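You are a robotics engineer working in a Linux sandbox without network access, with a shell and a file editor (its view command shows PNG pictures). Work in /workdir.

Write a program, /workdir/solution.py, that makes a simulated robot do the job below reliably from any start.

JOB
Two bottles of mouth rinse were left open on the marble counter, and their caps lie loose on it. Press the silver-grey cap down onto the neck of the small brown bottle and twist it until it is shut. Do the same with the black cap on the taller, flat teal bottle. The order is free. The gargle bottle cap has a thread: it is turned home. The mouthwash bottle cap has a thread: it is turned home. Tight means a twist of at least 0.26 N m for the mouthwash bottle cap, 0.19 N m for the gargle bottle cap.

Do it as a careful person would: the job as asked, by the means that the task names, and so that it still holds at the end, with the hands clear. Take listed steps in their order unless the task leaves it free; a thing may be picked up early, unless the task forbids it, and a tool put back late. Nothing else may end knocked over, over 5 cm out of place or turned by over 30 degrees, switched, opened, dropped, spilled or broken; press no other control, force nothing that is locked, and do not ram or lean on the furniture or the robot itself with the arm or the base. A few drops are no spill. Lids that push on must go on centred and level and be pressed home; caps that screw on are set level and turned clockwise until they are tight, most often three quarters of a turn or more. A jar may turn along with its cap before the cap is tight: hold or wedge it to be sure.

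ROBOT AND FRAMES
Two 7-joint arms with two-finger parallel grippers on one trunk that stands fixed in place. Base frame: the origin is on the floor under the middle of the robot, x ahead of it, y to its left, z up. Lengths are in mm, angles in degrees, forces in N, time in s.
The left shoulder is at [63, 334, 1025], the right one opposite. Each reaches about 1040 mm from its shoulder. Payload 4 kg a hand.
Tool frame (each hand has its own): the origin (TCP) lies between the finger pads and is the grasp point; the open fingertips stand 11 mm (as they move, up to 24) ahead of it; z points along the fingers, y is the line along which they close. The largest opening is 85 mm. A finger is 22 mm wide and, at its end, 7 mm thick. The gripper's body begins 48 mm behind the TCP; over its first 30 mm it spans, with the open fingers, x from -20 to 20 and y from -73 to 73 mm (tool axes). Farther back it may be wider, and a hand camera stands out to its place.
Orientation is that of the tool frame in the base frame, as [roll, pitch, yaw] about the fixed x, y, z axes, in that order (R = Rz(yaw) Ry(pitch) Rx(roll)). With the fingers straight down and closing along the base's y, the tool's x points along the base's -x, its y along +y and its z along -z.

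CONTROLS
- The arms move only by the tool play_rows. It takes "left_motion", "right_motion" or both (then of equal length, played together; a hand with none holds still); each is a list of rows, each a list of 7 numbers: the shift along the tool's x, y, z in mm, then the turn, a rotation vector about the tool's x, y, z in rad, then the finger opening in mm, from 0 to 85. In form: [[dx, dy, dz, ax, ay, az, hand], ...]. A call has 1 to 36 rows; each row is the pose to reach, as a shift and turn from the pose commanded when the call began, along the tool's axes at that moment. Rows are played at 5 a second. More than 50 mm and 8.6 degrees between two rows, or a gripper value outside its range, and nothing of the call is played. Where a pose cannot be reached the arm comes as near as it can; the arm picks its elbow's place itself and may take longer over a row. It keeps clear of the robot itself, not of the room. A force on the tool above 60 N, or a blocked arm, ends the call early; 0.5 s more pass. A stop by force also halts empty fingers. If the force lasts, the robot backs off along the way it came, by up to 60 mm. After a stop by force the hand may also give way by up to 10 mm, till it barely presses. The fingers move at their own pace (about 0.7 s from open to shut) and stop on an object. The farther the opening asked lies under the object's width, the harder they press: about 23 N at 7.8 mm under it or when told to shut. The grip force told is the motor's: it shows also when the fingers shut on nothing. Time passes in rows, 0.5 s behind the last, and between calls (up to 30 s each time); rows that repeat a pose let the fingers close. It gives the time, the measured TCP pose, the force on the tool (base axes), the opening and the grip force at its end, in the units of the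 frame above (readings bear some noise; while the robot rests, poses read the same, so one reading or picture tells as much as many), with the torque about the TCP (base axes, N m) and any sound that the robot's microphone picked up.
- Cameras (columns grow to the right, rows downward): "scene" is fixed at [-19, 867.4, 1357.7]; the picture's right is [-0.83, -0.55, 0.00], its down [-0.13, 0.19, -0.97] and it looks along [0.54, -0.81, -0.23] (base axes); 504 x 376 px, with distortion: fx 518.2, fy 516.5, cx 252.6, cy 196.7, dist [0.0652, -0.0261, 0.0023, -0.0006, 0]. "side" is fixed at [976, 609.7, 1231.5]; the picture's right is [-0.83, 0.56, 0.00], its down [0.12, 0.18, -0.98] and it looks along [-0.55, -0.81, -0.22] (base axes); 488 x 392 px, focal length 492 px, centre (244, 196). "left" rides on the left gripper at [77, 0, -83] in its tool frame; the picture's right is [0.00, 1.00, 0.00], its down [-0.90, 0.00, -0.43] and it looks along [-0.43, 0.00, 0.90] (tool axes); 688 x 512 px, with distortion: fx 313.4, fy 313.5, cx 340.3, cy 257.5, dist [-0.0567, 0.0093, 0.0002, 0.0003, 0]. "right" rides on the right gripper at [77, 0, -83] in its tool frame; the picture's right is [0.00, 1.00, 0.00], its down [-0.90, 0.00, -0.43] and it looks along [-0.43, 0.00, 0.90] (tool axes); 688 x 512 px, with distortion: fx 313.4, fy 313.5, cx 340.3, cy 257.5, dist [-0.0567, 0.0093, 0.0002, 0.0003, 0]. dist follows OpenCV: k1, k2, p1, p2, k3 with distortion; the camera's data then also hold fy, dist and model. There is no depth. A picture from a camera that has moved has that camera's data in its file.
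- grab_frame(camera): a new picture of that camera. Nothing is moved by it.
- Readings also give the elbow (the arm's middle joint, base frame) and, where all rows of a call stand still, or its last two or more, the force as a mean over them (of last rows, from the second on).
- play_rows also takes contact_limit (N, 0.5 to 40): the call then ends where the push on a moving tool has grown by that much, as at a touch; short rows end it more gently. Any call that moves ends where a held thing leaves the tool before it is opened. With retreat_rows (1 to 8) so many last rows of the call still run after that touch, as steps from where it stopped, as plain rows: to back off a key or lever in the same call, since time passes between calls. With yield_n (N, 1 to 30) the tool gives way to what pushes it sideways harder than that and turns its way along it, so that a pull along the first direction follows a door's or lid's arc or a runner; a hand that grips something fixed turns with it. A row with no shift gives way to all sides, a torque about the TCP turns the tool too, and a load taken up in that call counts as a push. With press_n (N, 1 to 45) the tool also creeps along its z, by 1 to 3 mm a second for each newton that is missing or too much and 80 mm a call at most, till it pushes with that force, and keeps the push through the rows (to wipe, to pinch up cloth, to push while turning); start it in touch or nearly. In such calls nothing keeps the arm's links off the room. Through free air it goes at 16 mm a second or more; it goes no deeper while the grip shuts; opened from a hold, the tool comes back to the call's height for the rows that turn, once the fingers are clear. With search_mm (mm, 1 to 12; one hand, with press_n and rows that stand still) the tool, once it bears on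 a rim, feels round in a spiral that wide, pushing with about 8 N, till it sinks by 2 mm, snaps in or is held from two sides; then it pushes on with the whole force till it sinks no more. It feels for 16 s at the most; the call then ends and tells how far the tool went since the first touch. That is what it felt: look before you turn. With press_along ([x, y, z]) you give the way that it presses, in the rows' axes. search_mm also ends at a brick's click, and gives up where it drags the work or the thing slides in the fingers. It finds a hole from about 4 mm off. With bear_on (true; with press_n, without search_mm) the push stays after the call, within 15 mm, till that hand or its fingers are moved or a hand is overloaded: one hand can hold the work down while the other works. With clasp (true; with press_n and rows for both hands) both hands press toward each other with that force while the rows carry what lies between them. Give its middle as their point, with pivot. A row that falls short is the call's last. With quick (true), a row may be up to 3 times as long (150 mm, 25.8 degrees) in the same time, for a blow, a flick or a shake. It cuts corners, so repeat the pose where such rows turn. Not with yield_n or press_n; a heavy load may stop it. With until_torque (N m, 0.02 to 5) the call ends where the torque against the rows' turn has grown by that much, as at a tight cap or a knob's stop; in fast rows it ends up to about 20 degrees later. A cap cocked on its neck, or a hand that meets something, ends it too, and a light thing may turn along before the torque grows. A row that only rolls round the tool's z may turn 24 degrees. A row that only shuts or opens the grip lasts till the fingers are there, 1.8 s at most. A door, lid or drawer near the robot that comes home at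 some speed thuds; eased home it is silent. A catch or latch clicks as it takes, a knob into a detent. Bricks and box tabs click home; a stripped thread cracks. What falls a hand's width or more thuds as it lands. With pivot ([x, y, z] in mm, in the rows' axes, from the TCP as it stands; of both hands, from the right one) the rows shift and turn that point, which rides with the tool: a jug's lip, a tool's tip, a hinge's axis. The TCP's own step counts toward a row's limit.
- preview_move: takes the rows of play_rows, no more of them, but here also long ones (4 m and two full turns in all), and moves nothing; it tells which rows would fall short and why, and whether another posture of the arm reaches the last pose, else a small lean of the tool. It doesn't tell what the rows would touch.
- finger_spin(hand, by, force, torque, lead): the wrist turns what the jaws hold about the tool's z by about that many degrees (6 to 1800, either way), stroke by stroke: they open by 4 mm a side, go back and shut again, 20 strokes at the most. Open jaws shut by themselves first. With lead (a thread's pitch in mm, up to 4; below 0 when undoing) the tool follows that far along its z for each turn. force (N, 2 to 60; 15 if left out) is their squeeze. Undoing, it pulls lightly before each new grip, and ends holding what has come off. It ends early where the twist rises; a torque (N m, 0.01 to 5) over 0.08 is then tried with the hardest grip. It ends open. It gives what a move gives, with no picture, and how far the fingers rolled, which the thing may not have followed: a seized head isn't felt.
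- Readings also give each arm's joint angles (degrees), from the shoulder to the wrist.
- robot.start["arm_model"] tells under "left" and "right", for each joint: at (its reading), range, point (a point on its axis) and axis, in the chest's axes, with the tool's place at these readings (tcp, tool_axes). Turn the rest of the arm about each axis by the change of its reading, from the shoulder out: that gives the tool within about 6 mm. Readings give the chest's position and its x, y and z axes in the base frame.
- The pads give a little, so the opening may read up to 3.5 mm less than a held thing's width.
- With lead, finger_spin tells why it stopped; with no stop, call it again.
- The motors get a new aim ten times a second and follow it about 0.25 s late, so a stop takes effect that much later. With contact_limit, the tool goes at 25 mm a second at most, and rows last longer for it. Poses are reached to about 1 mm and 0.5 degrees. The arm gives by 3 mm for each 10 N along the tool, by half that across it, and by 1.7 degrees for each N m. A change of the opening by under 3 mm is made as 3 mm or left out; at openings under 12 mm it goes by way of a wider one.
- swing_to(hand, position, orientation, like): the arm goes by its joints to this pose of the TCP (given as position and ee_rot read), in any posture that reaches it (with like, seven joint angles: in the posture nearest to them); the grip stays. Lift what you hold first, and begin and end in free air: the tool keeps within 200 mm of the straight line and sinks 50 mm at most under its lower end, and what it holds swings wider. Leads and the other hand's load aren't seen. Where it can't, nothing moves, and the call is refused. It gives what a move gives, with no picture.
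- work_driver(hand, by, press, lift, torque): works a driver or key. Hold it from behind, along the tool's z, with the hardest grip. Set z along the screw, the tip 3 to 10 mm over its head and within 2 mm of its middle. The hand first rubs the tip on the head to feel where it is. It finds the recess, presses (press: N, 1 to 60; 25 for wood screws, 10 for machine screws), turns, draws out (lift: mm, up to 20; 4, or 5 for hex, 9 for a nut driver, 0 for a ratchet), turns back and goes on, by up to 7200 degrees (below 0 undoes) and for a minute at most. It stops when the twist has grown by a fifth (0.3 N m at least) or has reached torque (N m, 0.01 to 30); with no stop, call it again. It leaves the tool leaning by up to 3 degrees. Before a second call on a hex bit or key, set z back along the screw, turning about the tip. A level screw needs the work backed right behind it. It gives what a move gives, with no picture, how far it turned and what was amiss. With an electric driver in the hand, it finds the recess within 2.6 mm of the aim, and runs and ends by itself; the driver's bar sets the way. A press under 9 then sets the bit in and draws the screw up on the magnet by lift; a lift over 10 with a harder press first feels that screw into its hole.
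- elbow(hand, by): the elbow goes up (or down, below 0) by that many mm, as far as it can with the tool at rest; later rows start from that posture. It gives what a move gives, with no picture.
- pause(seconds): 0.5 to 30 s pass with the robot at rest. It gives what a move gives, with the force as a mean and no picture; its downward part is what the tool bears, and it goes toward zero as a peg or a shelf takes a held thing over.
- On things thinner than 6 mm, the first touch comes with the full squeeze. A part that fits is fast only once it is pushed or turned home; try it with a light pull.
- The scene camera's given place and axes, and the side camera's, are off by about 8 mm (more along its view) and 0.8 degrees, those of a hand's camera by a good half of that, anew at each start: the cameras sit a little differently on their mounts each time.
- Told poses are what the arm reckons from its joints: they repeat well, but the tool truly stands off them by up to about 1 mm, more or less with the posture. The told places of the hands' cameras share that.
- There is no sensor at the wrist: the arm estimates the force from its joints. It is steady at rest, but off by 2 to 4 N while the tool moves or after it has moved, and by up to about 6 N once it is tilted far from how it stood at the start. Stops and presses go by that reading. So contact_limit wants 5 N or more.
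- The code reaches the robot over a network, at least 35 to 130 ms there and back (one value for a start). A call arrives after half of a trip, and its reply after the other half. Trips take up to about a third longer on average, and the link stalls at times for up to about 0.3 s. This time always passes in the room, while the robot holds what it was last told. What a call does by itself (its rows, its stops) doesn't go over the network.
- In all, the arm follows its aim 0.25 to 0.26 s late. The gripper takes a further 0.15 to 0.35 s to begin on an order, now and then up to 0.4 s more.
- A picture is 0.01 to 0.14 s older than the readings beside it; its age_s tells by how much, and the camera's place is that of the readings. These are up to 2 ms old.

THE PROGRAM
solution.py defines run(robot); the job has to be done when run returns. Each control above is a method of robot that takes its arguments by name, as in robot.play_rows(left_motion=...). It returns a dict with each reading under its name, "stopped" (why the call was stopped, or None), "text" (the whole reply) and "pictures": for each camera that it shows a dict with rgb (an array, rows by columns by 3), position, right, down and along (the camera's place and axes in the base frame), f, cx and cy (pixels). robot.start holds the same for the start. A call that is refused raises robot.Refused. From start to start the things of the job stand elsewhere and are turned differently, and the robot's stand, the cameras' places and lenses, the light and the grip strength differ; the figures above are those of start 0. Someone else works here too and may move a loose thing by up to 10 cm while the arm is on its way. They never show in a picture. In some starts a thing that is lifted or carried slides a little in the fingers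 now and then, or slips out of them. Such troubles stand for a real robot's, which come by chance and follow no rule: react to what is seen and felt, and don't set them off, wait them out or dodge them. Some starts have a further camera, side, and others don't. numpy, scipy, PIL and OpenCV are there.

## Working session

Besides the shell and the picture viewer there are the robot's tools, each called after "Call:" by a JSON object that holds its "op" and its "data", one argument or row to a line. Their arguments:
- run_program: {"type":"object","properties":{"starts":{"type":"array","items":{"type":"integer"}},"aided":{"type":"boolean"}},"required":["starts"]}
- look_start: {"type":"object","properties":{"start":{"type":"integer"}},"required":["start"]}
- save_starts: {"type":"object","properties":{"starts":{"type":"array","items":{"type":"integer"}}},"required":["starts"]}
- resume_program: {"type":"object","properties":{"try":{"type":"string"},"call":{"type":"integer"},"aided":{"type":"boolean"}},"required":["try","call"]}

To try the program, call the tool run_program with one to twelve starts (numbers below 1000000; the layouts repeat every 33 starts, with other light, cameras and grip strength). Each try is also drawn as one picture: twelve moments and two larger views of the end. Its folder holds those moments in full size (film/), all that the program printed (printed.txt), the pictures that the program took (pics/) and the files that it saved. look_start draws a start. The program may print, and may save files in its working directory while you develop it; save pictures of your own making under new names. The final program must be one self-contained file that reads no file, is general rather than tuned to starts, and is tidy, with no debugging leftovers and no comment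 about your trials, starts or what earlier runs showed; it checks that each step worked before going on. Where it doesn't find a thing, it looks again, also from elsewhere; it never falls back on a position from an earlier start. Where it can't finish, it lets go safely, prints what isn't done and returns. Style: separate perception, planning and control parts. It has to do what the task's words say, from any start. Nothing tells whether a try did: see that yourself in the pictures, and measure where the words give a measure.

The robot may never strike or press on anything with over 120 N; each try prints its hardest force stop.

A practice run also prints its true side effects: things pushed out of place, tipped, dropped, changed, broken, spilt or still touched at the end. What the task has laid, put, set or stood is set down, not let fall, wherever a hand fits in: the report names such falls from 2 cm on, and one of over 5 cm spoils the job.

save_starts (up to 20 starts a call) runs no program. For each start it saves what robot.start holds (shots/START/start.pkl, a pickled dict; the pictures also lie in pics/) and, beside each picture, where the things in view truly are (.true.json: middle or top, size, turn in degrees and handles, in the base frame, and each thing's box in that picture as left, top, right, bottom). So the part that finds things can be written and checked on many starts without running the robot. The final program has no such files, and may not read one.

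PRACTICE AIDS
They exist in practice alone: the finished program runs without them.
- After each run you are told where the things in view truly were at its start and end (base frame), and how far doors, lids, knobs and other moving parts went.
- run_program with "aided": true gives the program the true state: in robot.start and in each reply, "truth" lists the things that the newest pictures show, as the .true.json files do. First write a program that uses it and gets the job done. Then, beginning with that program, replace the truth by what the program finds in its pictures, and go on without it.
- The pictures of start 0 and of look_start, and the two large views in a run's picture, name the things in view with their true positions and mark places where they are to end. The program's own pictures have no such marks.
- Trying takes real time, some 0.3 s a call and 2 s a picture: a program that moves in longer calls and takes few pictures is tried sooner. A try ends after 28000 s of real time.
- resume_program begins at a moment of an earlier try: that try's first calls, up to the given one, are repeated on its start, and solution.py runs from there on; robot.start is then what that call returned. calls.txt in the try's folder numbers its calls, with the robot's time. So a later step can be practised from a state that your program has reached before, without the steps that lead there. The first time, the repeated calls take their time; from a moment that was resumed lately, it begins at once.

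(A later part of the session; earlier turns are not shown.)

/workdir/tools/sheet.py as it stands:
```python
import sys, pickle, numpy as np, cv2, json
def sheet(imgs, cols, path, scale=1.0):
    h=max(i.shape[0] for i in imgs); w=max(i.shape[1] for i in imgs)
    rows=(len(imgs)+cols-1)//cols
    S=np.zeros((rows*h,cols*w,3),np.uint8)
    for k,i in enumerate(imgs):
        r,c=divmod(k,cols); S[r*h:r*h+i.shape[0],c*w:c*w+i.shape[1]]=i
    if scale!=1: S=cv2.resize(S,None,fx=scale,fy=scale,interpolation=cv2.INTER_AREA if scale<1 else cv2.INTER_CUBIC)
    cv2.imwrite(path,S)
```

View /workdir/view/scene_a.png

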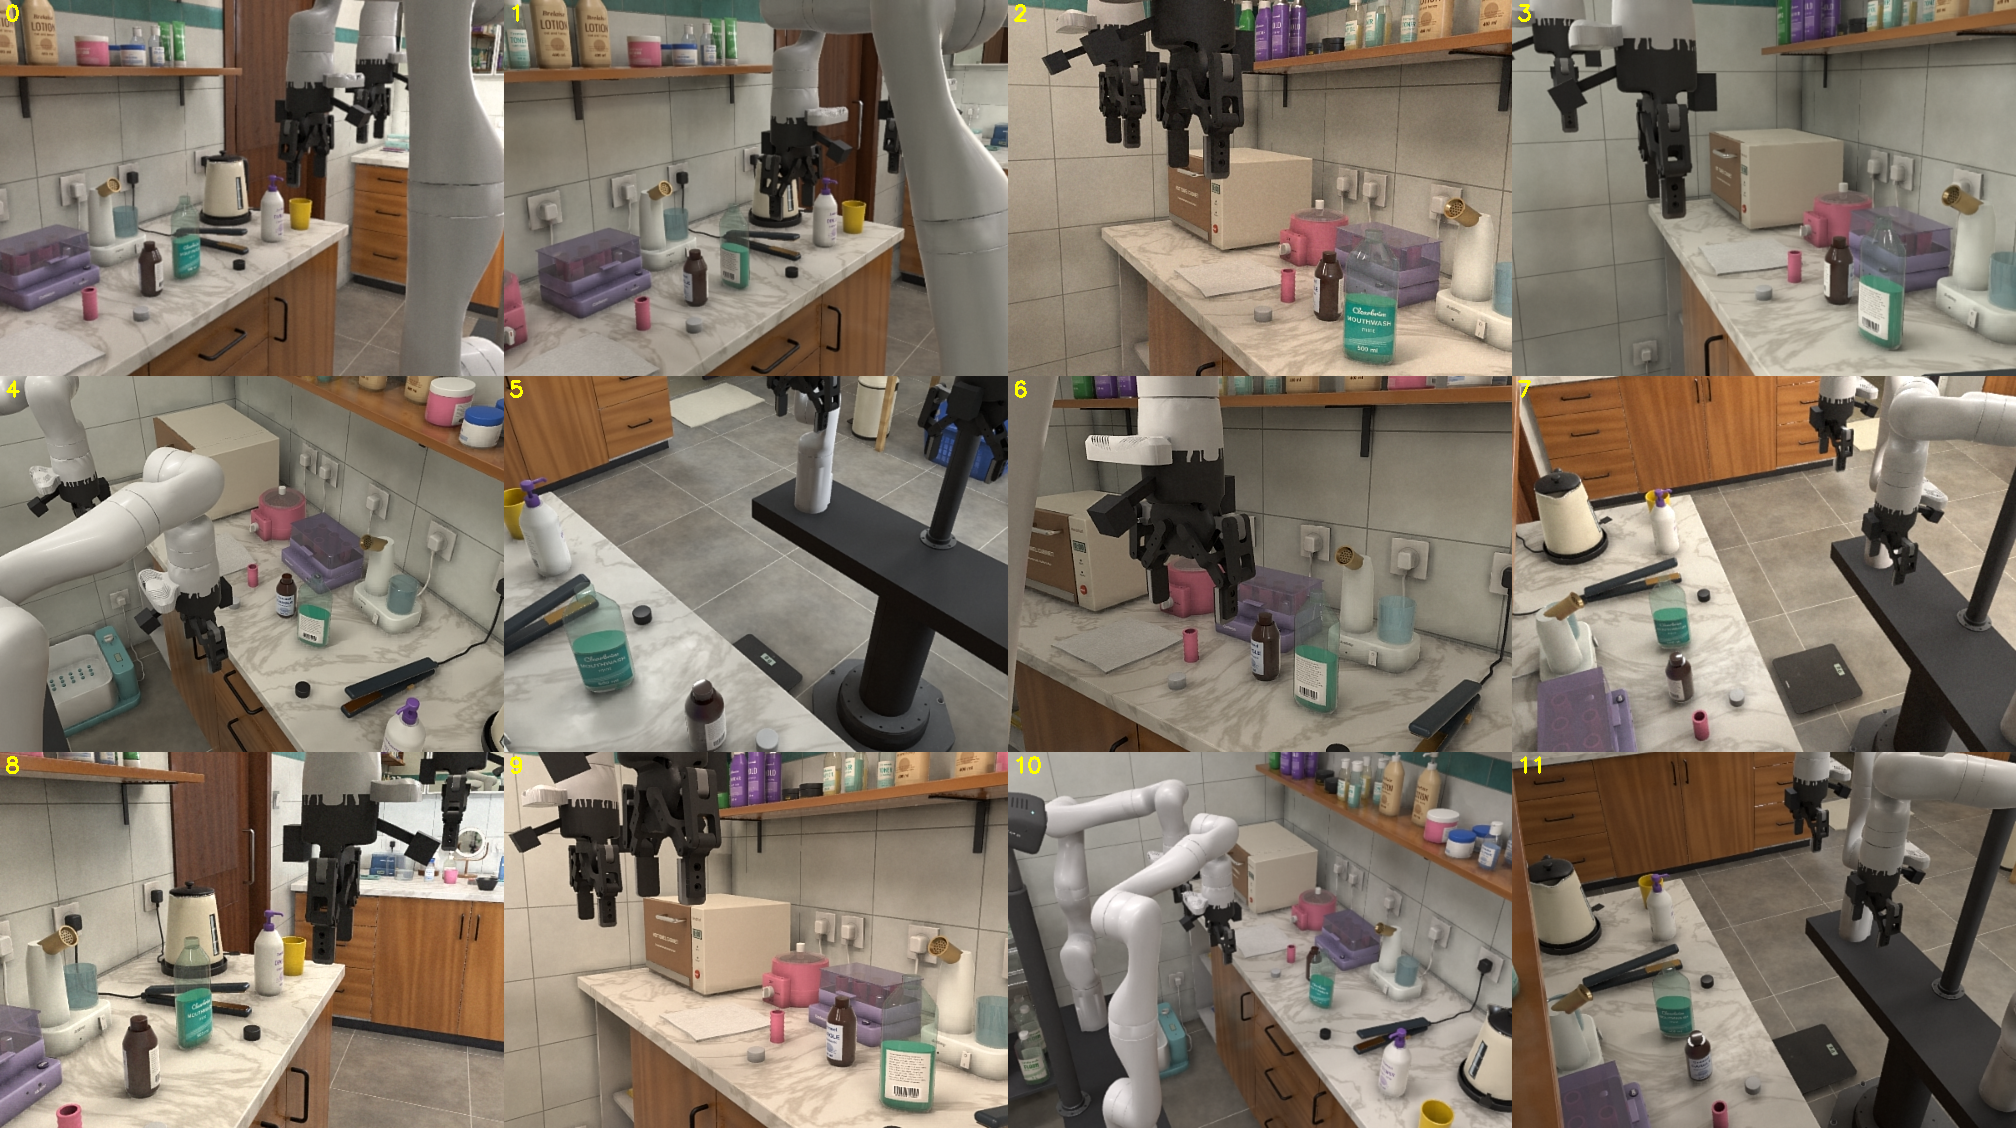

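View /workdir/view/scene_b.png

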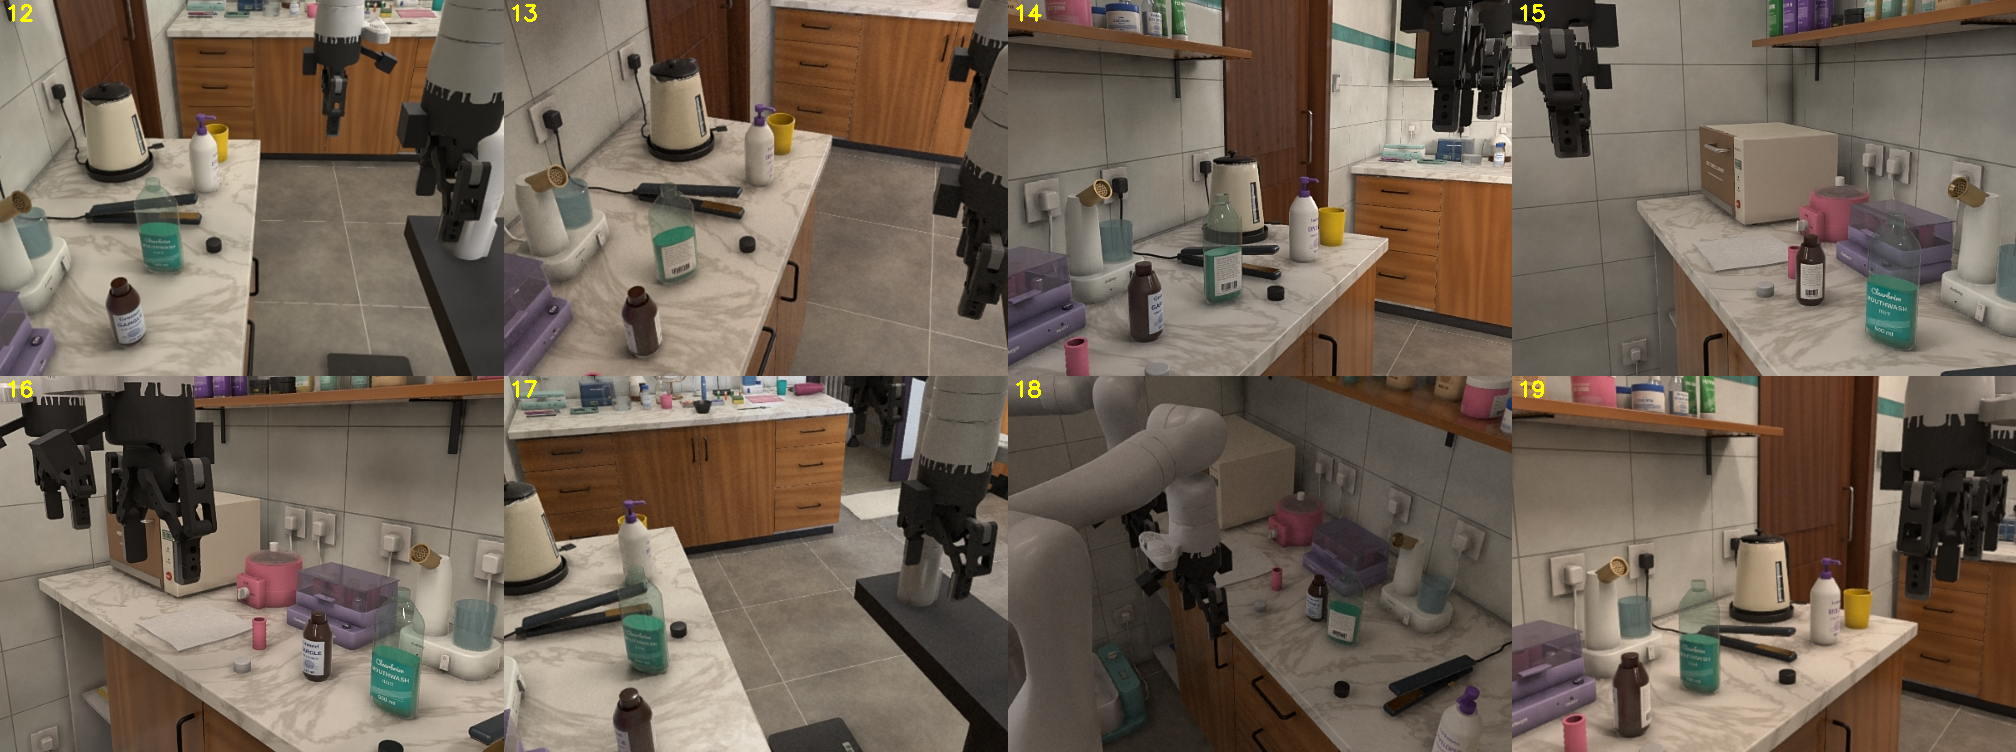

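View /workdir/view/left_a.png

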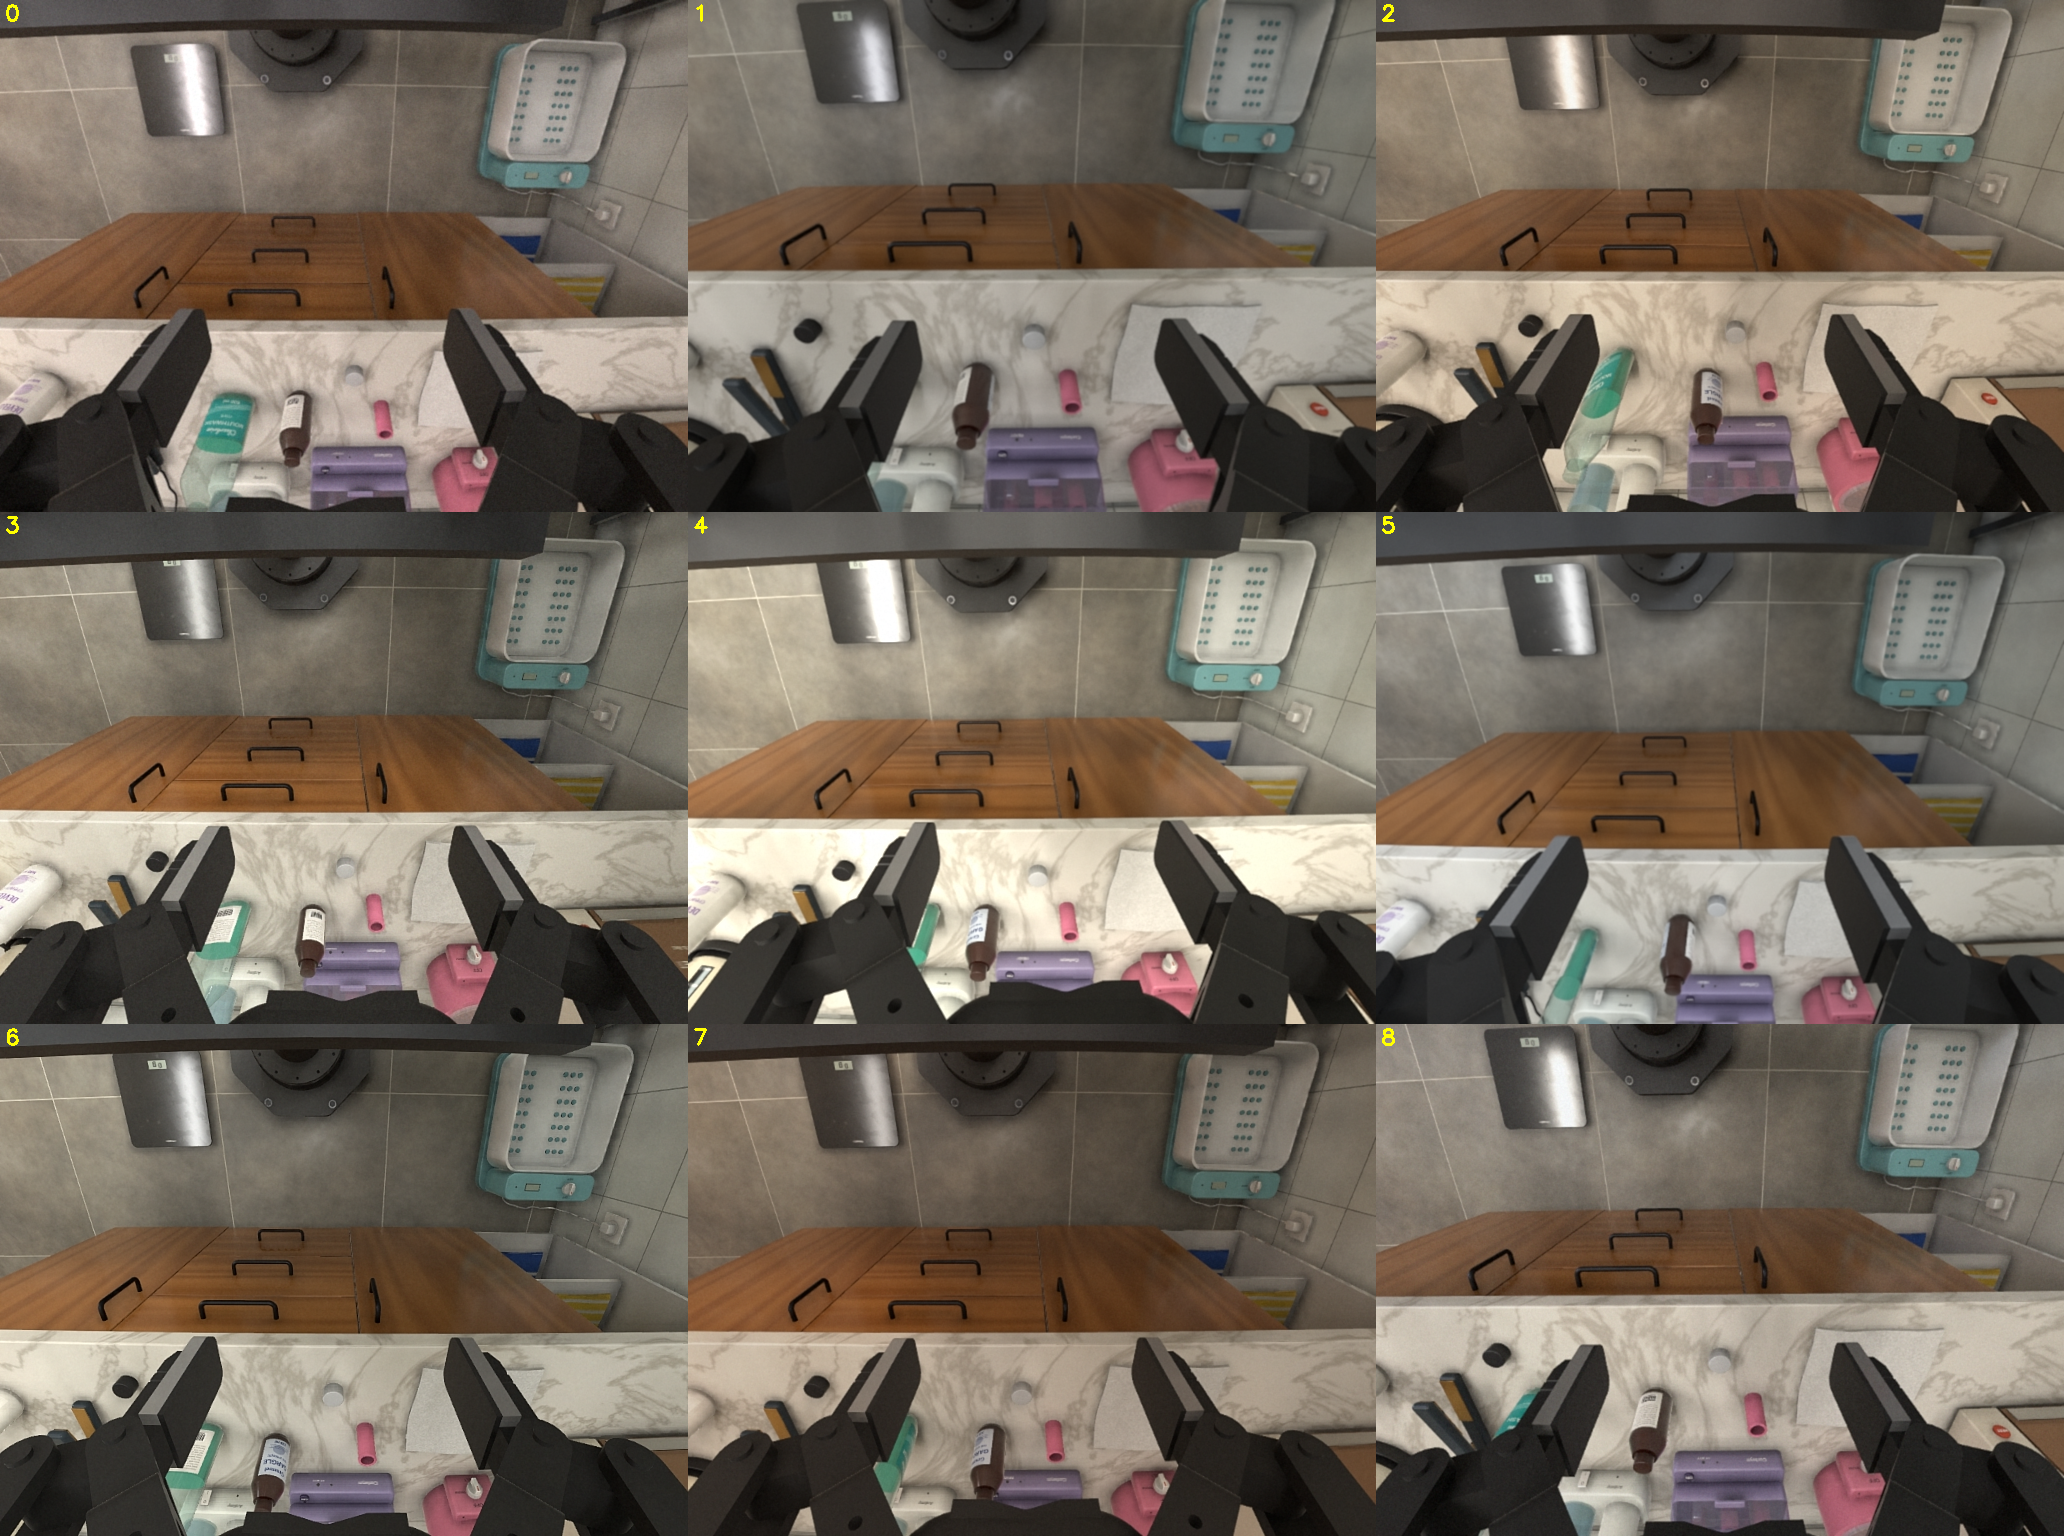

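```bash
cd /workdir; cat > tools/geo.py <<'EOF'
import numpy as np, cv2, pickle
from scipy.spatial.transform import Rotation as Rot
def rpy(v): return Rot.from_euler('xyz',v,degrees=True).as_matrix()
def load(s): return pickle.load(open(f'/workdir/shots/{s}/start.pkl','rb'))
class Cam:
    def __init__(s,p):
        s.rgb=p.get('rgb'); s.p=np.array(p['position'],float); s.R=np.array([p['right'],p['down'],p['along']],float).T
        u,_,vt=np.linalg.svd(s.R); s.R=u@vt
        s.K=np.array([[p['f'],0,p['cx']],[0,p.get('fy',p['f']),p['cy']],[0,0,1.]]); s.d=np.array(p.get('dist',[0]*5),float)
    def ray(s,uv):
        n=cv2.undistortPoints(np.array(uv,float).reshape(-1,1,2),s.K,s.d).reshape(-1,2)
        r=np.c_[n,np.ones(len(n))]@s.R.T
        return r/np.linalg.norm(r,axis=1,keepdims=True)
    def onz(s,uv,z):
        r=s.ray(uv); return s.p+r*((z-s.p[2])/r[:,2:3])
    def proj(s,P):
        q=(np.array(P,float).reshape(-1,3)-s.p)@s.R
        return cv2.projectPoints(q,np.zeros(3),np.zeros(3),s.K,s.d)[0].reshape(-1,2)
def tri(cams,uvs):
    A=np.zeros((3,3));b=np.zeros(3)
    for c,uv in zip(cams,uvs):
        r=c.ray(uv)[0]; M=np.eye(3)-np.outer(r,r); A+=M;b+=M@c.p
    return np.linalg.solve(A,b)
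EOF
python3 - <<'EOF'
import sys; sys.path.insert(0,'tools')
from geo import *
np.set_printoptions(precision=2,suppress=True)
for s in range(20):
    d=load(s)
    o=f'{s:2d} '
    for h in('left','right'):
        R=rpy(d[h+'_ee_rot']); c=Cam(d['pictures'][h])
        o+=f"{R.T@(c.p-d[h+'_position'])} {Rot.from_matrix(R.T@c.R).as_euler('xyz',degrees=True)} f={c.K[0,0]} | "
    print(o, d['left_ee_rot'], d['left_joint angles'])
d=load(0); c=Cam(d['pictures']['left'])
print(c.onz([[340,320],[250,319],[650,319]],850))
c=Cam(d['pictures']['scene'])
print('shelf'); 
EOF
```

```text
 0 [ 77.1  -1.  -83.9] [-25.51   0.1   89.95] f=313.4 | [ 76.3   0.2 -82.9] [-25.46   0.1   89.97] f=313.4 |  [180.0, 0.0, -180.0] [33.6, 5.4, 0.2, 74.3, 0.0, 100.3, 146.6]
 1 [ 76.6    1.07 -83.7 ] [-25.46   0.05  89.93] f=313.4 | [ 77.06   0.11 -82.63] [-25.46   0.06  89.95] f=313.4 |  [-180.0, 0.0, 179.9] [2.6, 14.8, -30.0, 72.1, 7.3, 95.0, 148.9]
 2 [ 76.5  -0.5 -83.6] [-25.45   0.04  89.97] f=313.4 | [ 76.96   0.13 -82.83] [-25.42   0.04  89.94] f=313.4 |  [-180.0, 0.0, 180.0] [34.6, 6.1, 0.8, 73.0, -0.1, 101.0, 146.2]
 3 [ 76.65   0.58 -83.47] [-25.37   0.    89.91] f=313.4 | [ 77.1    0.47 -82.7 ] [-25.39  -0.04  89.96] f=313.4 |  [-179.8, -0.1, 179.9] [30.8, 2.4, 0.3, 75.9, -0.2, 101.7, 149.5]
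 4 [ 76.6  -1.  -83.5] [-25.49   0.01  90.  ] f=313.4 | [ 76.7   0.3 -83. ] [-25.52   0.04  89.99] f=313.4 |  [-180.0, 0.0, -180.0] [31.6, 2.0, 0.9, 79.5, 0.0, 98.6, 149.4]
 5 [ 76.25   0.25 -83.63] [-25.49  -0.03  89.93] f=313.4 | [ 77.04   0.27 -82.97] [-25.51  -0.03  89.98] f=313.4 |  [179.9, 0.1, 180.0] [22.9, 1.1, -7.1, 82.2, 0.2, 96.6, 149.9]
 6 [ 77.66   0.32 -83.64] [-25.51  -0.06  90.01] f=313.4 | [ 77.06  -0.36 -82.74] [-25.48  -0.05  90.06] f=313.4 |  [-179.9, 0.1, 179.9] [12.5, 7.2, -25.7, 80.2, 3.1, 93.1, 142.2]
 7 [ 76.85  -0.6  -83.53] [-25.65  -0.05  90.04] f=313.4 | [ 76.9    0.07 -82.6 ] [-25.64  -0.06  90.04] f=313.4 |  [180.0, 0.1, -180.0] [16.8, 6.6, -20.3, 80.6, 2.4, 93.1, 143.1]
 8 [ 76.8  -0.7 -83.5] [-25.58   0.03  89.93] f=313.4 | [ 76.4    0.17 -82.8 ] [-25.61   0.01  89.87] f=313.4 |  [180.0, 0.0, 180.0] [-2.4, 15.8, -37.5, 72.0, 9.6, 95.3, 146.9]
 9 [ 77.45  -0.6  -83.74] [-25.49  -0.05  89.96] f=313.4 | [ 76.7   -0.12 -82.6 ] [-25.52   0.01  89.96] f=313.4 |  [-180.0, 0.1, -180.0] [37.3, 7.5, 1.9, 79.1, -0.2, 93.3, 144.6]
10 [ 77.21  -0.65 -83.37] [-25.41  -0.02  90.  ] f=313.4 | [ 76.7   -0.03 -82.8 ] [-25.48  -0.    90.  ] f=313.4 |  [-179.9, 0.2, 180.0] [25.9, 4.8, -7.4, 72.3, 0.6, 102.8, 146.8]
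11 [ 77.2   -0.43 -83.7 ] [-25.54  -0.07  90.06] f=313.4 | [ 76.7   -0.03 -82.9 ] [-25.54  -0.09  90.03] f=313.4 |  [-180.0, 0.0, -179.8] [27.1, 5.7, -7.5, 77.1, 0.7, 97.3, 145.3]
12 [ 76.2    0.27 -83.6 ] [-25.49  -0.07  90.01] f=313.4 | [ 77.05   0.24 -83.07] [-25.45  -0.04  90.1 ] f=313.4 |  [-180.0, 0.0, 179.9] [34.3, 2.8, 3.1, 78.1, -0.2, 99.1, 148.8]
13 [ 77.3   1.  -83.7] [-25.53   0.05  90.04] f=313.4 | [ 77.26  -0.24 -82.83] [-25.46   0.01  90.03] f=313.4 |  [180.0, 0.0, 180.0] [13.4, 7.1, -24.6, 80.3, 3.0, 93.2, 142.3]
14 [ 76.1  -0.3 -80.4] [-25.48   0.01  90.05] f=313.4 | [ 76.4   0.2 -82.9] [-25.44   0.01  90.06] f=313.4 |  [180.0, 0.0, -180.0] [33.0, 6.3, -0.6, 68.7, 0.1, 105.0, 146.4]
15 [ 77.5   0.3 -83.6] [-25.63  -0.11  90.04] f=313.4 | [ 76.94  -0.2  -82.67] [-25.68  -0.13  90.03] f=313.4 |  [180.0, 0.0, -180.0] [27.5, 6.8, -8.6, 80.1, 1.0, 93.2, 144.0]
16 [ 76.9   -0.73 -83.3 ] [-25.42   0.01  90.  ] f=313.4 | [ 76.7   0.  -82.7] [-25.48   0.04  90.11] f=313.4 |  [180.0, 0.0, 179.9] [29.3, 8.6, -8.3, 72.0, 1.2, 99.5, 142.7]
17 [ 77.95  -0.74 -83.84] [-25.5    0.03  90.02] f=313.4 | [ 76.8  -0.5 -83. ] [-25.56   0.11  90.  ] f=313.4 |  [-180.0, 0.1, 179.9] [4.0, 14.1, -27.2, 72.5, 6.4, 94.8, 150.1]
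18 [ 76.1    0.01 -83.7 ] [-25.5   -0.07  90.06] f=313.4 | [ 77.1    0.07 -82.8 ] [-25.52   0.03  90.12] f=313.4 |  [179.9, 0.0, 179.9] [28.9, 6.7, -7.0, 80.2, 0.8, 93.2, 144.3]
19 [ 77.19  -0.71 -83.43] [-25.55  -0.09  89.9 ] f=313.4 | [ 76.5   0.1 -82.7] [-25.56  -0.02  89.98] f=313.4 |  [-179.9, -0.2, -179.9] [11.4, 6.6, -25.8, 80.8, 2.6, 93.4, 142.9]
[[591.08 136.05 850.  ]
 [589.57 -14.05 850.  ]
 [595.67 681.1  850.  ]]
shelf
```

```bash
cd /workdir
cat > solution.py <<'EOF'
import numpy as np, pickle
from scipy.spatial.transform import Rotation as Rot

def rpy(v): return Rot.from_euler('xyz',v,degrees=True).as_matrix()
def aim(heading,pitch):
    h,p=np.radians([heading,pitch])
    z=np.array([np.cos(h)*np.cos(p),np.sin(h)*np.cos(p),-np.sin(p)])
    x=np.array([np.cos(h)*np.sin(p),np.sin(h)*np.sin(p),np.cos(p)])
    return np.c_[x,np.cross(z,x),z]
def eul(R): return Rot.from_matrix(R).as_euler('xyz',degrees=True).tolist()

def run(robot):
    print(robot.start.get('truth'))
    print([m for m in dir(robot) if not m.startswith('_')])
    r=robot.swing_to(hand='left',position=[540,150,1130],orientation=eul(aim(-10,45)))
    print(r['text']); print(r.keys())
    r=robot.swing_to(hand='right',position=[540,-150,1130],orientation=eul(aim(10,45)))
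    print(r['text'])
    r=robot.grab_frame(camera='left'); print(r['text']); print(r.keys()); print(r.get('truth'))
    r=robot.grab_frame(camera='right'); print(r.get('truth'))
    r=robot.play_rows(left_motion=[[0,0,10,0,0,0,85],[0,0,20,0,0,0,85]]); print(r['text']); print(r.keys(), list(r['pictures']))
    r=robot.preview_move(left_motion=[[0,0,100,0,0,0,85],[0,0,600,0,0,0,85]]); print(r['text']); print(r.keys())
    r=robot.grab_frame(camera='scene'); r=robot.grab_frame(camera='side')
EOF
```

```text
(no output)
```

Call:
{"op": "run_program", "data": {
  "starts": [0],
  "aided": true
}}

```text
start 0: the program ran to its end; ended at 15 s after 8 calls; force stops 0; side effects: none; picture: runs/002_start0/film.png
truly, at the start (base frame, mm): gargle bottle middle [781.0, 68.0, 904.0], turned 112.0 degrees; mouthwash bottle middle [781.0, -56.0, 945.0], turned -97.0 degrees
truly, at the end (base frame, mm): gargle bottle middle [781.0, 68.0, 904.0], turned 112.0 degrees; mouthwash bottle middle [781.0, -56.0, 945.0], turned -97.0 degrees; gargle bottle cap middle [710.0, 170.0, 860.0], turned 180.0 degrees; mouthwash bottle cap middle [700.0, -170.0, 860.0], turned 180.0 degrees; developer bottle pump middle [745.0, -415.0, 1044.0], slid to -0.0 (shut 0.0, open 12.0); heated roller middle [800.0, 225.0, 881.0], turned 180.0 degrees; developer bottle middle [750.0, -415.0, 934.0], turned -90.0 degrees; straightener arm middle [866.0, -265.0, 897.0], turned to 9.0 degrees (shut 0.0, open 9.0); face towel middle [762.0, 403.0, 853.0], its own corners [[663.0, 506.0, 853.0], [657.0, 309.0, 853.0], [856.0, 302.0, 853.0], [862.0, 500.0, 853.0]], 100% lying open; hair straightener middle [873.0, -265.0, 861.0], turned -90.0 degrees; roller case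 button middle [942.0, 115.0, 892.0], slid to -0.0 (shut 0.0, open 2.0)
truly, parts that move: developer bottle pump slides from 0 (shut) to 12 (open) mm: -0 at the start, -0 to -0 on the way, -0 at the end; straightener arm turns from 0 (shut) to 9 (open) degrees: 9 at the start, 9 to 9 on the way, 9 at the end; roller case button slides from 0 (shut) to 2 (open) mm: -0 at the start, -0 to -0 on the way, -0 at the end
0], 'size': [34.0, 33.0, 20.0], 'yaw': 180.0, 'tilt': 0, 'foot_top_z': [850.0, 870.0]}, {'name': 'developer bottle pump', 'centre': [745.0, -415.0, 1044.0], 'handles': [[750.0, -415.0, 1050.0]], 'moves': 'slides', 'axis': [0.0, 0.0, -1.0], 'now': -0.0, 'shut_open': [0.0, 12.0]}, {'name': 'heated roller', 'centre': [800.0, 225.0, 881.0], 'size': [30.0, 30.0, 62.0], 'yaw': 180.0, 'tilt': 0, 'foot_top_z': [850.0, 912.0]}, {'name': 'developer bottle', 'centre': [750.0, -415.0, 934.0], 'size': [68.0, 68.0, 169.0], 'yaw': -90.0, 'tilt': 0, 'foot_top_z': [850.0, 1019.0]}, {'name': 'straightener arm', 'centre': [866.0, -265.0, 897.0], 'moves': 'turns', 'axis': [0.0, 1.0, 0.0], 'pivot': [982.0, -265.0, 870.0], 'now': 9.0, 'shut_open': [0.0, 9.0]}, {'name': 'face towel', 'centre': [762.0, 403.0, 853.0], 'corners': [[856.0, 302.0, 853.0], [862.0, 500.0, 853.0], [663.0, 506.0, 853.0], [657.0, 309.0, 853.0]], 'top_z': 854.0, 'own_corners': [[663.0, 506.0, 853.0], [657.0, 309.0, 853.0], [856.0, 302.0, 853.0], [862.0, 500.0, 853.0]], 'lies_open': 1.0}, {'name': 'hair straightener', 'centre': [873.0, -265.0, 861.0], 'size': [32.0, 266.0, 23.0], 'yaw': -90.0, 'tilt': 0, 'foot_top_z': [850.0, 873.0]}]
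time: 14.5
left_position: [553.7, 147.6, 1115.8]
left_ee_rot: [-179.8, -45.0, -9.9]
left_force: [-3.5, 0.3, 3.2]
left_moment: [0.13, -0.12, -0.01]
left_gripper_width: 85.1
left_gripper_force: 0.1
left_joint angles: [-85.7, -27.7, -81.1, 106.4, -51.5, 38.9, 34.0]
left_elbow: [34.1, 130.1, 1394.1]
right_position: [540.0, -149.8, 1130.0]
right_ee_rot: [179.9, -45.1, 10.2]
right_force: [-1.3, 1.6, -1.2]
right_moment: [-0.09, -0.53, -0.28]
right_gripper_width: 85.1
right_gripper_force: 0.0
right_joint angles: [-81.0, -27.9, -75.2, 106.4, -50.3, 41.7, 33.5]
right_elbow: [18.1, -131.9, 1394.2]
left joints allow a turn about the tool's z of: [190.0, -220.0]
chest position: [0.0, -0.3, 1024.9]
chest axes: [[1.0, 0.0, 0.0], [0.0, 1.0, 0.0002], [0.0, -0.0002, 1.0]]
dict_keys(['stopped', 'text', 'time', 'left_position', 'left_ee_rot', 'left_force', 'left_moment', 'left_gripper_width', 'left_gripper_force', 'left_joint angles', 'left_elbow', 'right_position', 'right_ee_rot', 'right_force', 'right_moment', 'right_gripper_width', 'right_gripper_force', 'right_joint angles', 'right_elbow', "left joints allow a turn about the tool's z of", 'chest position', 'chest axes', 'truth', 'pictures']) []
every row is in reach
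dict_keys(['stopped', 'text', 'every row is in reach', 'truth', 'pictures'])
```

```bash
cd /workdir; ls runs/002_start0 runs/002_start0/*/; cut -c1-400 runs/002_start0/printed.txt | head -50; cat runs/002_start0/calls.txt; cat runs/002_start0/pics/*left.json
```

```text
runs/002_start0:
calls.txt
film
film.png
pics
printed.txt
solution.py

runs/002_start0/film/:
00_0s.png
01_0s.png
02_7s.png
03_7s.png
04_7s.png
05_13s.png
06_13s.png
07_15s.png
08_15s.png
09_15s.png
10_15s.png
11_15s.png

runs/002_start0/pics/:
000_left.json
000_left.png
000_right.json
000_right.png
000_scene.json
000_scene.png
000_side.json
000_side.png
005_left.json
005_left.png
006_right.json
006_right.png
009_scene.json
009_scene.png
010_side.json
010_side.png
[{'name': 'gargle bottle', 'centre': [781.0, 68.0, 904.0], 'size': [54.0, 54.0, 108.0], 'yaw': 112.0, 'tilt': 0, 'foot_top_z': [850.0, 958.0]}, {'name': 'mouthwash bottle', 'centre': [781.0, -56.0, 945.0], 'size': [80.0, 42.0, 190.0], 'yaw': -97.0, 'tilt': 0, 'foot_top_z': [850.0, 1040.0]}]
['Refused', 'start']
time: 6.6
left_position: [540.3, 149.8, 1129.8]
left_ee_rot: [-179.9, -45.2, -10.3]
left_force: [-1.7, 3.1, 0.5]
left_moment: [-0.43, -0.27, -0.37]
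left_gripper_width: 85.1
left_gripper_force: 0.0
left_joint angles: [-80.7, -27.4, -75.6, 106.6, -49.9, 40.9, 33.2]
left_elbow: [18.0, 135.1, 1396.0]
right_position: [350.6, -136.0, 1227.4]
right_ee_rot: [-180.0, 0.0, 180.0]
right_force: [0.4, 0.2, -0.2]
right_moment: [0.01, 0.15, 0.03]
right_gripper_width: 85.1
right_gripper_force: 0.1
right_joint angles: [25.8, 7.1, -9.5, 65.5, 1.2, 107.5, 145.2]
right_elbow: [108.1, -313.0, 1441.9]
chest position: [0.0, -0.2, 1024.9]
chest axes: [[1.0, 0.0, 0.0], [0.0, 1.0, 0.0], [0.0, 0.0, 1.0]]
dict_keys(['stopped', 'text', 'time', 'left_position', 'left_ee_rot', 'left_force', 'left_moment', 'left_gripper_width', 'left_gripper_force', 'left_joint angles', 'left_elbow', 'right_position', 'right_ee_rot', 'right_force', 'right_moment', 'right_gripper_width', 'right_gripper_force', 'right_joint angles', 'right_elbow', 'chest position', 'chest axes', 'truth', 'pictures'])
time: 13.0
left_position: [540.0, 149.8, 1129.9]
left_ee_rot: [-179.9, -45.2, -10.4]
left_force: [-0.8, 0.9, 0.5]
left_moment: [-0.13, -0.24, -0.22]
left_gripper_width: 85.1
left_gripper_force: 0.0
left_joint angles: [-80.7, -27.4, -75.5, 106.6, -49.8, 40.9, 33.3]
left_elbow: [18.0, 135.1, 1396.0]
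right_position: [540.2, -149.7, 1130.0]
right_ee_rot: [-180.0, -45.1, 10.1]
right_force: [-1.8, 1.6, -1.2]
right_moment: [-0.09, -0.55, -0.26]
right_gripper_width: 85.1
right_gripper_force: 0.1
right_joint angles: [-81.0, -27.9, -75.3, 106.4, -50.4, 41.7, 33.5]
right_elbow: [18.1, -131.9, 1394.2]
chest position: [0.0, -0.2, 1024.9]
chest axes: [[1.0, 0.0, 0.0], [0.0, 1.0, 0.0], [0.0, 0.0, 1.0]]
taken
dict_keys(['stopped', 'text', 'taken', 'truth', 'pictures'])
[{'name': 'gargle bottle', 'centre': [781.0, 68.0, 904.0], 'size': [54.0, 54.0, 108.0], 'yaw': 112.0, 'tilt': 0, 'foot_top_z': [850.0, 958.0]}, {'name': 'mouthwash bottle', 'centre': [781.0, -56.0, 945.0], 'size': [80.0, 42.0, 190.0], 'yaw': -97.0, 'tilt': 0, 'foot_top_z': [850.0, 1040.0]}, {'name': 'mouthwash bottle cap', 'centre': [700.0, -170.0, 860.0], 'size': [34.0, 33.0, 20.0], 'yaw': 180.0,
[{'name': 'gargle bottle', 'centre': [781.0, 68.0, 904.0], 'size': [54.0, 54.0, 108.0], 'yaw': 112.0, 'tilt': 0, 'foot_top_z': [850.0, 958.0]}, {'name': 'mouthwash bottle', 'centre': [781.0, -56.0, 945.0], 'size': [80.0, 42.0, 190.0], 'yaw': -97.0, 'tilt': 0, 'foot_top_z': [850.0, 1040.0]}, {'name': 'mouthwash bottle cap', 'centre': [700.0, -170.0, 860.0], 'size': [34.0, 33.0, 20.0], 'yaw': 180.0,
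time: 14.5
left_position: [553.7, 147.6, 1115.8]
left_ee_rot: [-179.8, -45.0, -9.9]
left_force: [-3.5, 0.3, 3.2]
left_moment: [0.13, -0.12, -0.01]
1 6.6 s swing_to
2 13.0 s swing_to
3 13.1 s grab_frame
4 13.3 s grab_frame
5 14.5 s play_rows
6 14.6 s preview_move
7 14.8 s grab_frame
8 14.9 s grab_frame
{"position": [273.4, 135.6, 1274.5], "right": [-0.0008, 1.0, 0.0017], "down": [0.9025, 0.0, 0.4307], "along": [0.4307, 0.0018, -0.9025], "f": 313.4, "cx": 340.3, "cy": 257.5, "fy": 313.5, "dist": [-0.0567, 0.0093, 0.0002, 0.0003, 0], "model": "radial", "age_s": 0.021}{"position": [535.3, 149.3, 1243.8], "right": [-0.1774, -0.9842, -0.0037], "down": [-0.9263, 0.1682, -0.3373], "along": [0.3325, -0.0563, -0.9414], "f": 313.4, "cx": 340.3, "cy": 257.5, "fy": 313.5, "dist": [-0.0567, 0.0093, 0.0002, 0.0003, 0], "model": "radial", "age_s": 0.039}
```

View /workdir/runs/002_start0/film.png

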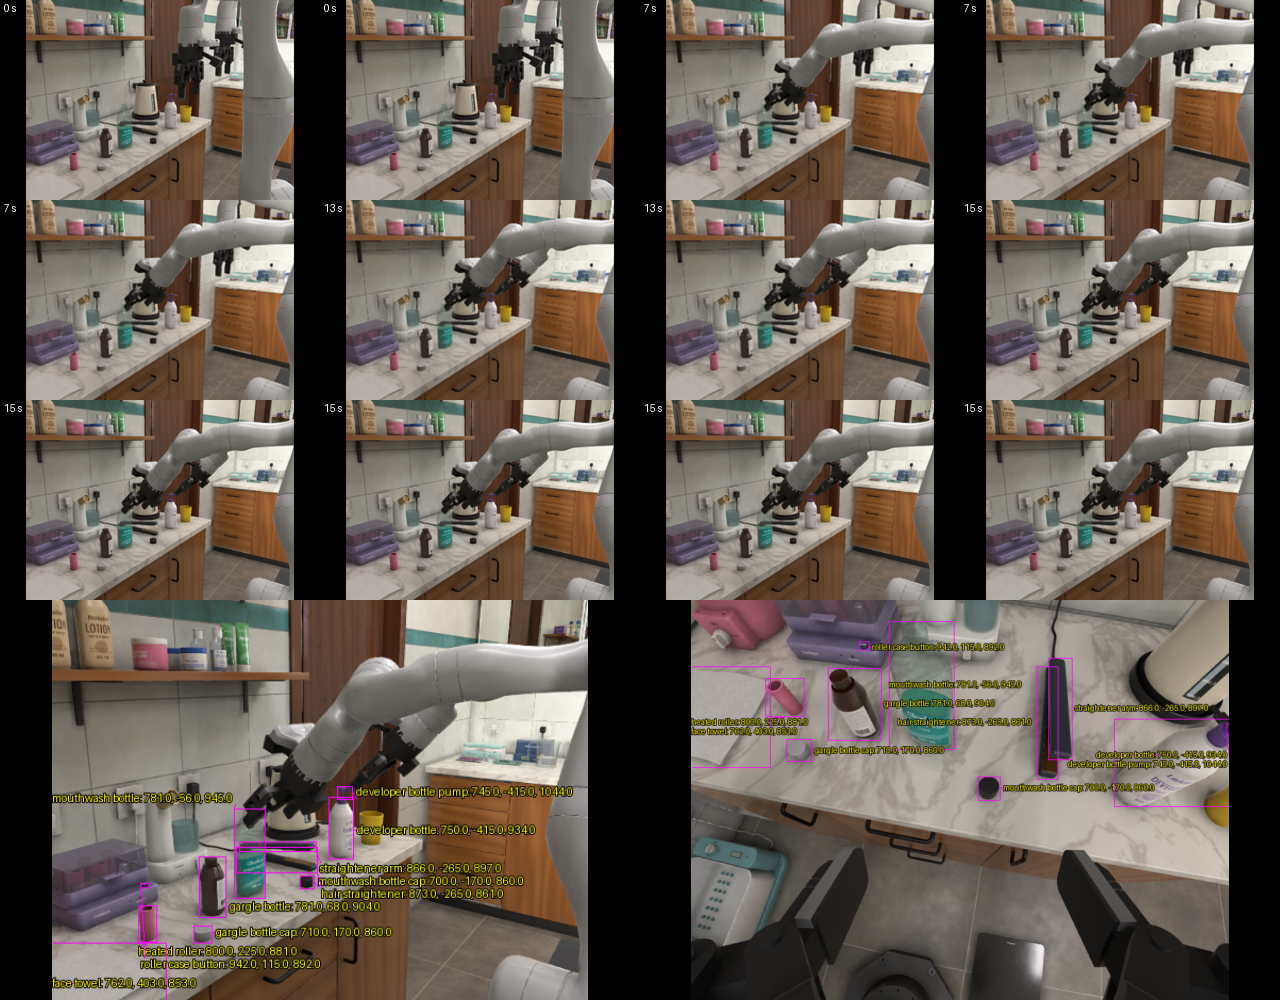

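View /workdir/runs/002_start0/pics/005_left.png

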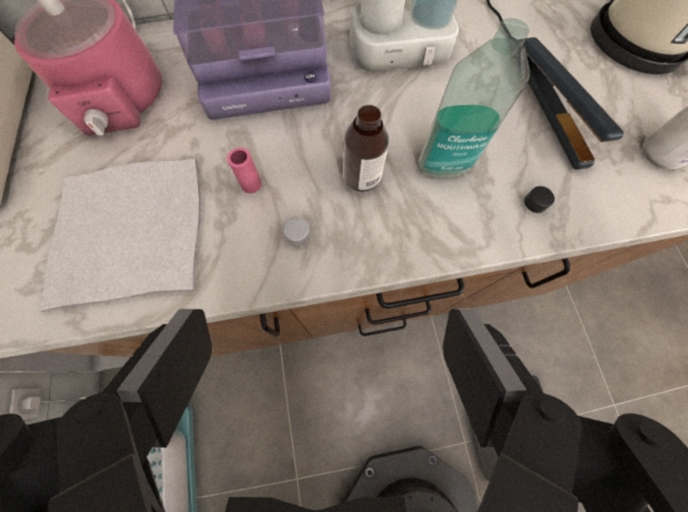

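```bash
cd /workdir; cat >> tools/geo.py <<'EOF'
import json
def loadpic(path):
    p=json.load(open(path.replace('.png','.json'))); p['rgb']=cv2.imread(path)[:,:,::-1].copy(); return Cam(p)
EOF
python3 - <<'EOF'
import sys; sys.path.insert(0,'tools')
from geo import *
c=loadpic('runs/002_start0/pics/005_left.png')
print(c.proj([[710,170,870],[700,-170,870],[781,68,958],[781,-56,1040]]))
EOF
```

```text
[[302.05382557 232.78622638]
 [546.38945178 199.81841243]
 [373.06612571 130.95707693]
 [508.70929124  53.03625709]]
```

```bash
cd /workdir; cat > tools/lib.py <<'EOF'
import numpy as np, pickle, cv2
from scipy.spatial.transform import Rotation as Rot
np.set_printoptions(precision=2,suppress=True,linewidth=160)
def rpy(v): return Rot.from_euler('xyz',v,degrees=True).as_matrix()
def aim(heading,pitch):
    h,p=np.radians([heading,pitch])
    z=np.array([np.cos(h)*np.cos(p),np.sin(h)*np.cos(p),-np.sin(p)])
    x=np.array([np.cos(h)*np.sin(p),np.sin(h)*np.sin(p),np.cos(p)])
    return np.c_[x,np.cross(z,x),z]
def eul(R): return Rot.from_matrix(R).as_euler('xyz',degrees=True).tolist()
class Bot:
    def __init__(s,robot):
        s.r=robot; s.st=dict(robot.start); s.w={h:(85 if s.st[h+'_gripper_force']<3 else 0) for h in('left','right')}; s.shots=[]; s.truth={}
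        s.up(robot.start)
    def up(s,r):
        s.st.update({k:v for k,v in r.items()})
        for t in r.get('truth') or []: s.truth[t['name']]=t
        return r
    def pose(s,h): return np.array(s.st[h+'_position']),rpy(s.st[h+'_ee_rot'])
    def show(s,tag,h,r=None):
        st=s.st
        print(f"[{st['time']:.1f}] {tag} {h} p={st[h+'_position']} rot={st[h+'_ee_rot']} F={st[h+'_force']} M={st[h+'_moment']} w={st[h+'_gripper_width']} g={st[h+'_gripper_force']} j={st[h+'_joint angles']} stop={st['stopped']}")
        if r is not None:
            ex=[l for l in r['text'].split('\n') if not l.startswith(('left_','right_','chest','time')) and 'joints allow' not in l]
            if ex: print('     ',ex)
    def swing(s,h,p,R,like=None):
        kw={} if like is None else {'like':list(like)}
        r=s.up(s.r.swing_to(hand=h,position=[float(v) for v in p],orientation=eul(R),**kw)); s.show('swing',h,r); return r
    def rows(s,h,rows,tag='rows',**kw):
        r=s.up(s.r.play_rows(**{h+'_motion':[[float(v) for v in x] for x in rows]},**kw)); s.show(tag,h,r); return r
    def move(s,h,p=None,R=None,step=30,deg=8,tag='move',**kw):
        p0,R0=s.pose(h)
        d=R0.T@((p0 if p is None else np.array(p,float))-p0); a=Rot.from_matrix(R0.T@(R0 if R is None else R)).as_rotvec()
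        n=int(min(36,max(1,np.ceil(np.linalg.norm(d)/step),np.ceil(np.degrees(np.linalg.norm(a))/deg))))
        return s.rows(h,[[*(d*k/n),*(a*k/n),s.w[h]] for k in range(1,n+1)],tag,**kw)
    def grip(s,h,w):
        s.w[h]=w; return s.rows(h,[[0,0,0,0,0,0,w]],'grip')
    def pic(s,h,tag=''):
        r=s.r.grab_frame(camera=h); s.up(r); p=r['pictures'][h]
        e=dict(cam=h,tag=tag,pic=p,truth=r.get('truth'),state={k:v for k,v in s.st.items() if k not in('pictures','truth','text')})
        s.shots.append(e); pickle.dump(s.shots,open('shots.pkl','wb')); print('pic',len(s.shots)-1,h,tag); return p
EOF
cat > tools/e2.py <<'EOF'
def run(robot):
    b=Bot(robot)
    b.swing('left',[500,200,1130],aim(-15,40),like=[20,10,0,100,0,30,-10])
    b.swing('right',[500,-200,1130],aim(15,40),like=[20,10,0,100,0,30,-10])
    b.pic('left','s');b.pic('right','s')
    for h,sg in(('left',1),('right',-1)):
        b.move(h,[600,sg*230,1060],aim(-sg*55,45)); b.pic(h,'s')
        b.move(h,[600,sg*150,1050],aim(sg*20,70)); b.pic(h,'s')
        b.move(h,[520,sg*130,1030],aim(-sg*5,15)); b.pic(h,'s')
        b.move(h,[480,sg*200,1100],aim(-sg*15,20))
    g=np.array(b.truth['gargle bottle']['centre']); m=np.array(b.truth['mouthwash bottle']['centre'])
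    h='left'
    b.move(h,[g[0]-120,g[1],950],aim(0,0)); b.pic(h,'g')
    b.move(h,[g[0]-60,g[1],935],aim(0,10)); b.pic(h,'g')
    b.move(h,[g[0]-100,g[1]+50,1000],aim(-25,30)); b.pic(h,'g')
    b.move(h,[m[0]-130,m[1]+50,1020],aim(-20,0)); b.pic(h,'m')
    b.move(h,[m[0]-60,m[1]+20,1040],aim(-20,0)); b.pic(h,'m')
    b.move(h,[m[0]-60,m[1]+60,1100],aim(-45,30)); b.pic(h,'m')
    b.move(h,[520,100,1050],aim(0,0))
    b.move('right',[400,-130,1000],aim(75,-15)); b.pic('right','hand')
    b.move(h,[560,150,1000],aim(0,90)); b.grip(h,34)
    b.move('right',[540,-100,1030],aim(85,-20)); b.pic('right','hand')
    b.move(h,None,aim(90,90)); b.pic('right','hand')
EOF
cat tools/lib.py tools/e2.py > solution.py
```

```text
(no output)
```

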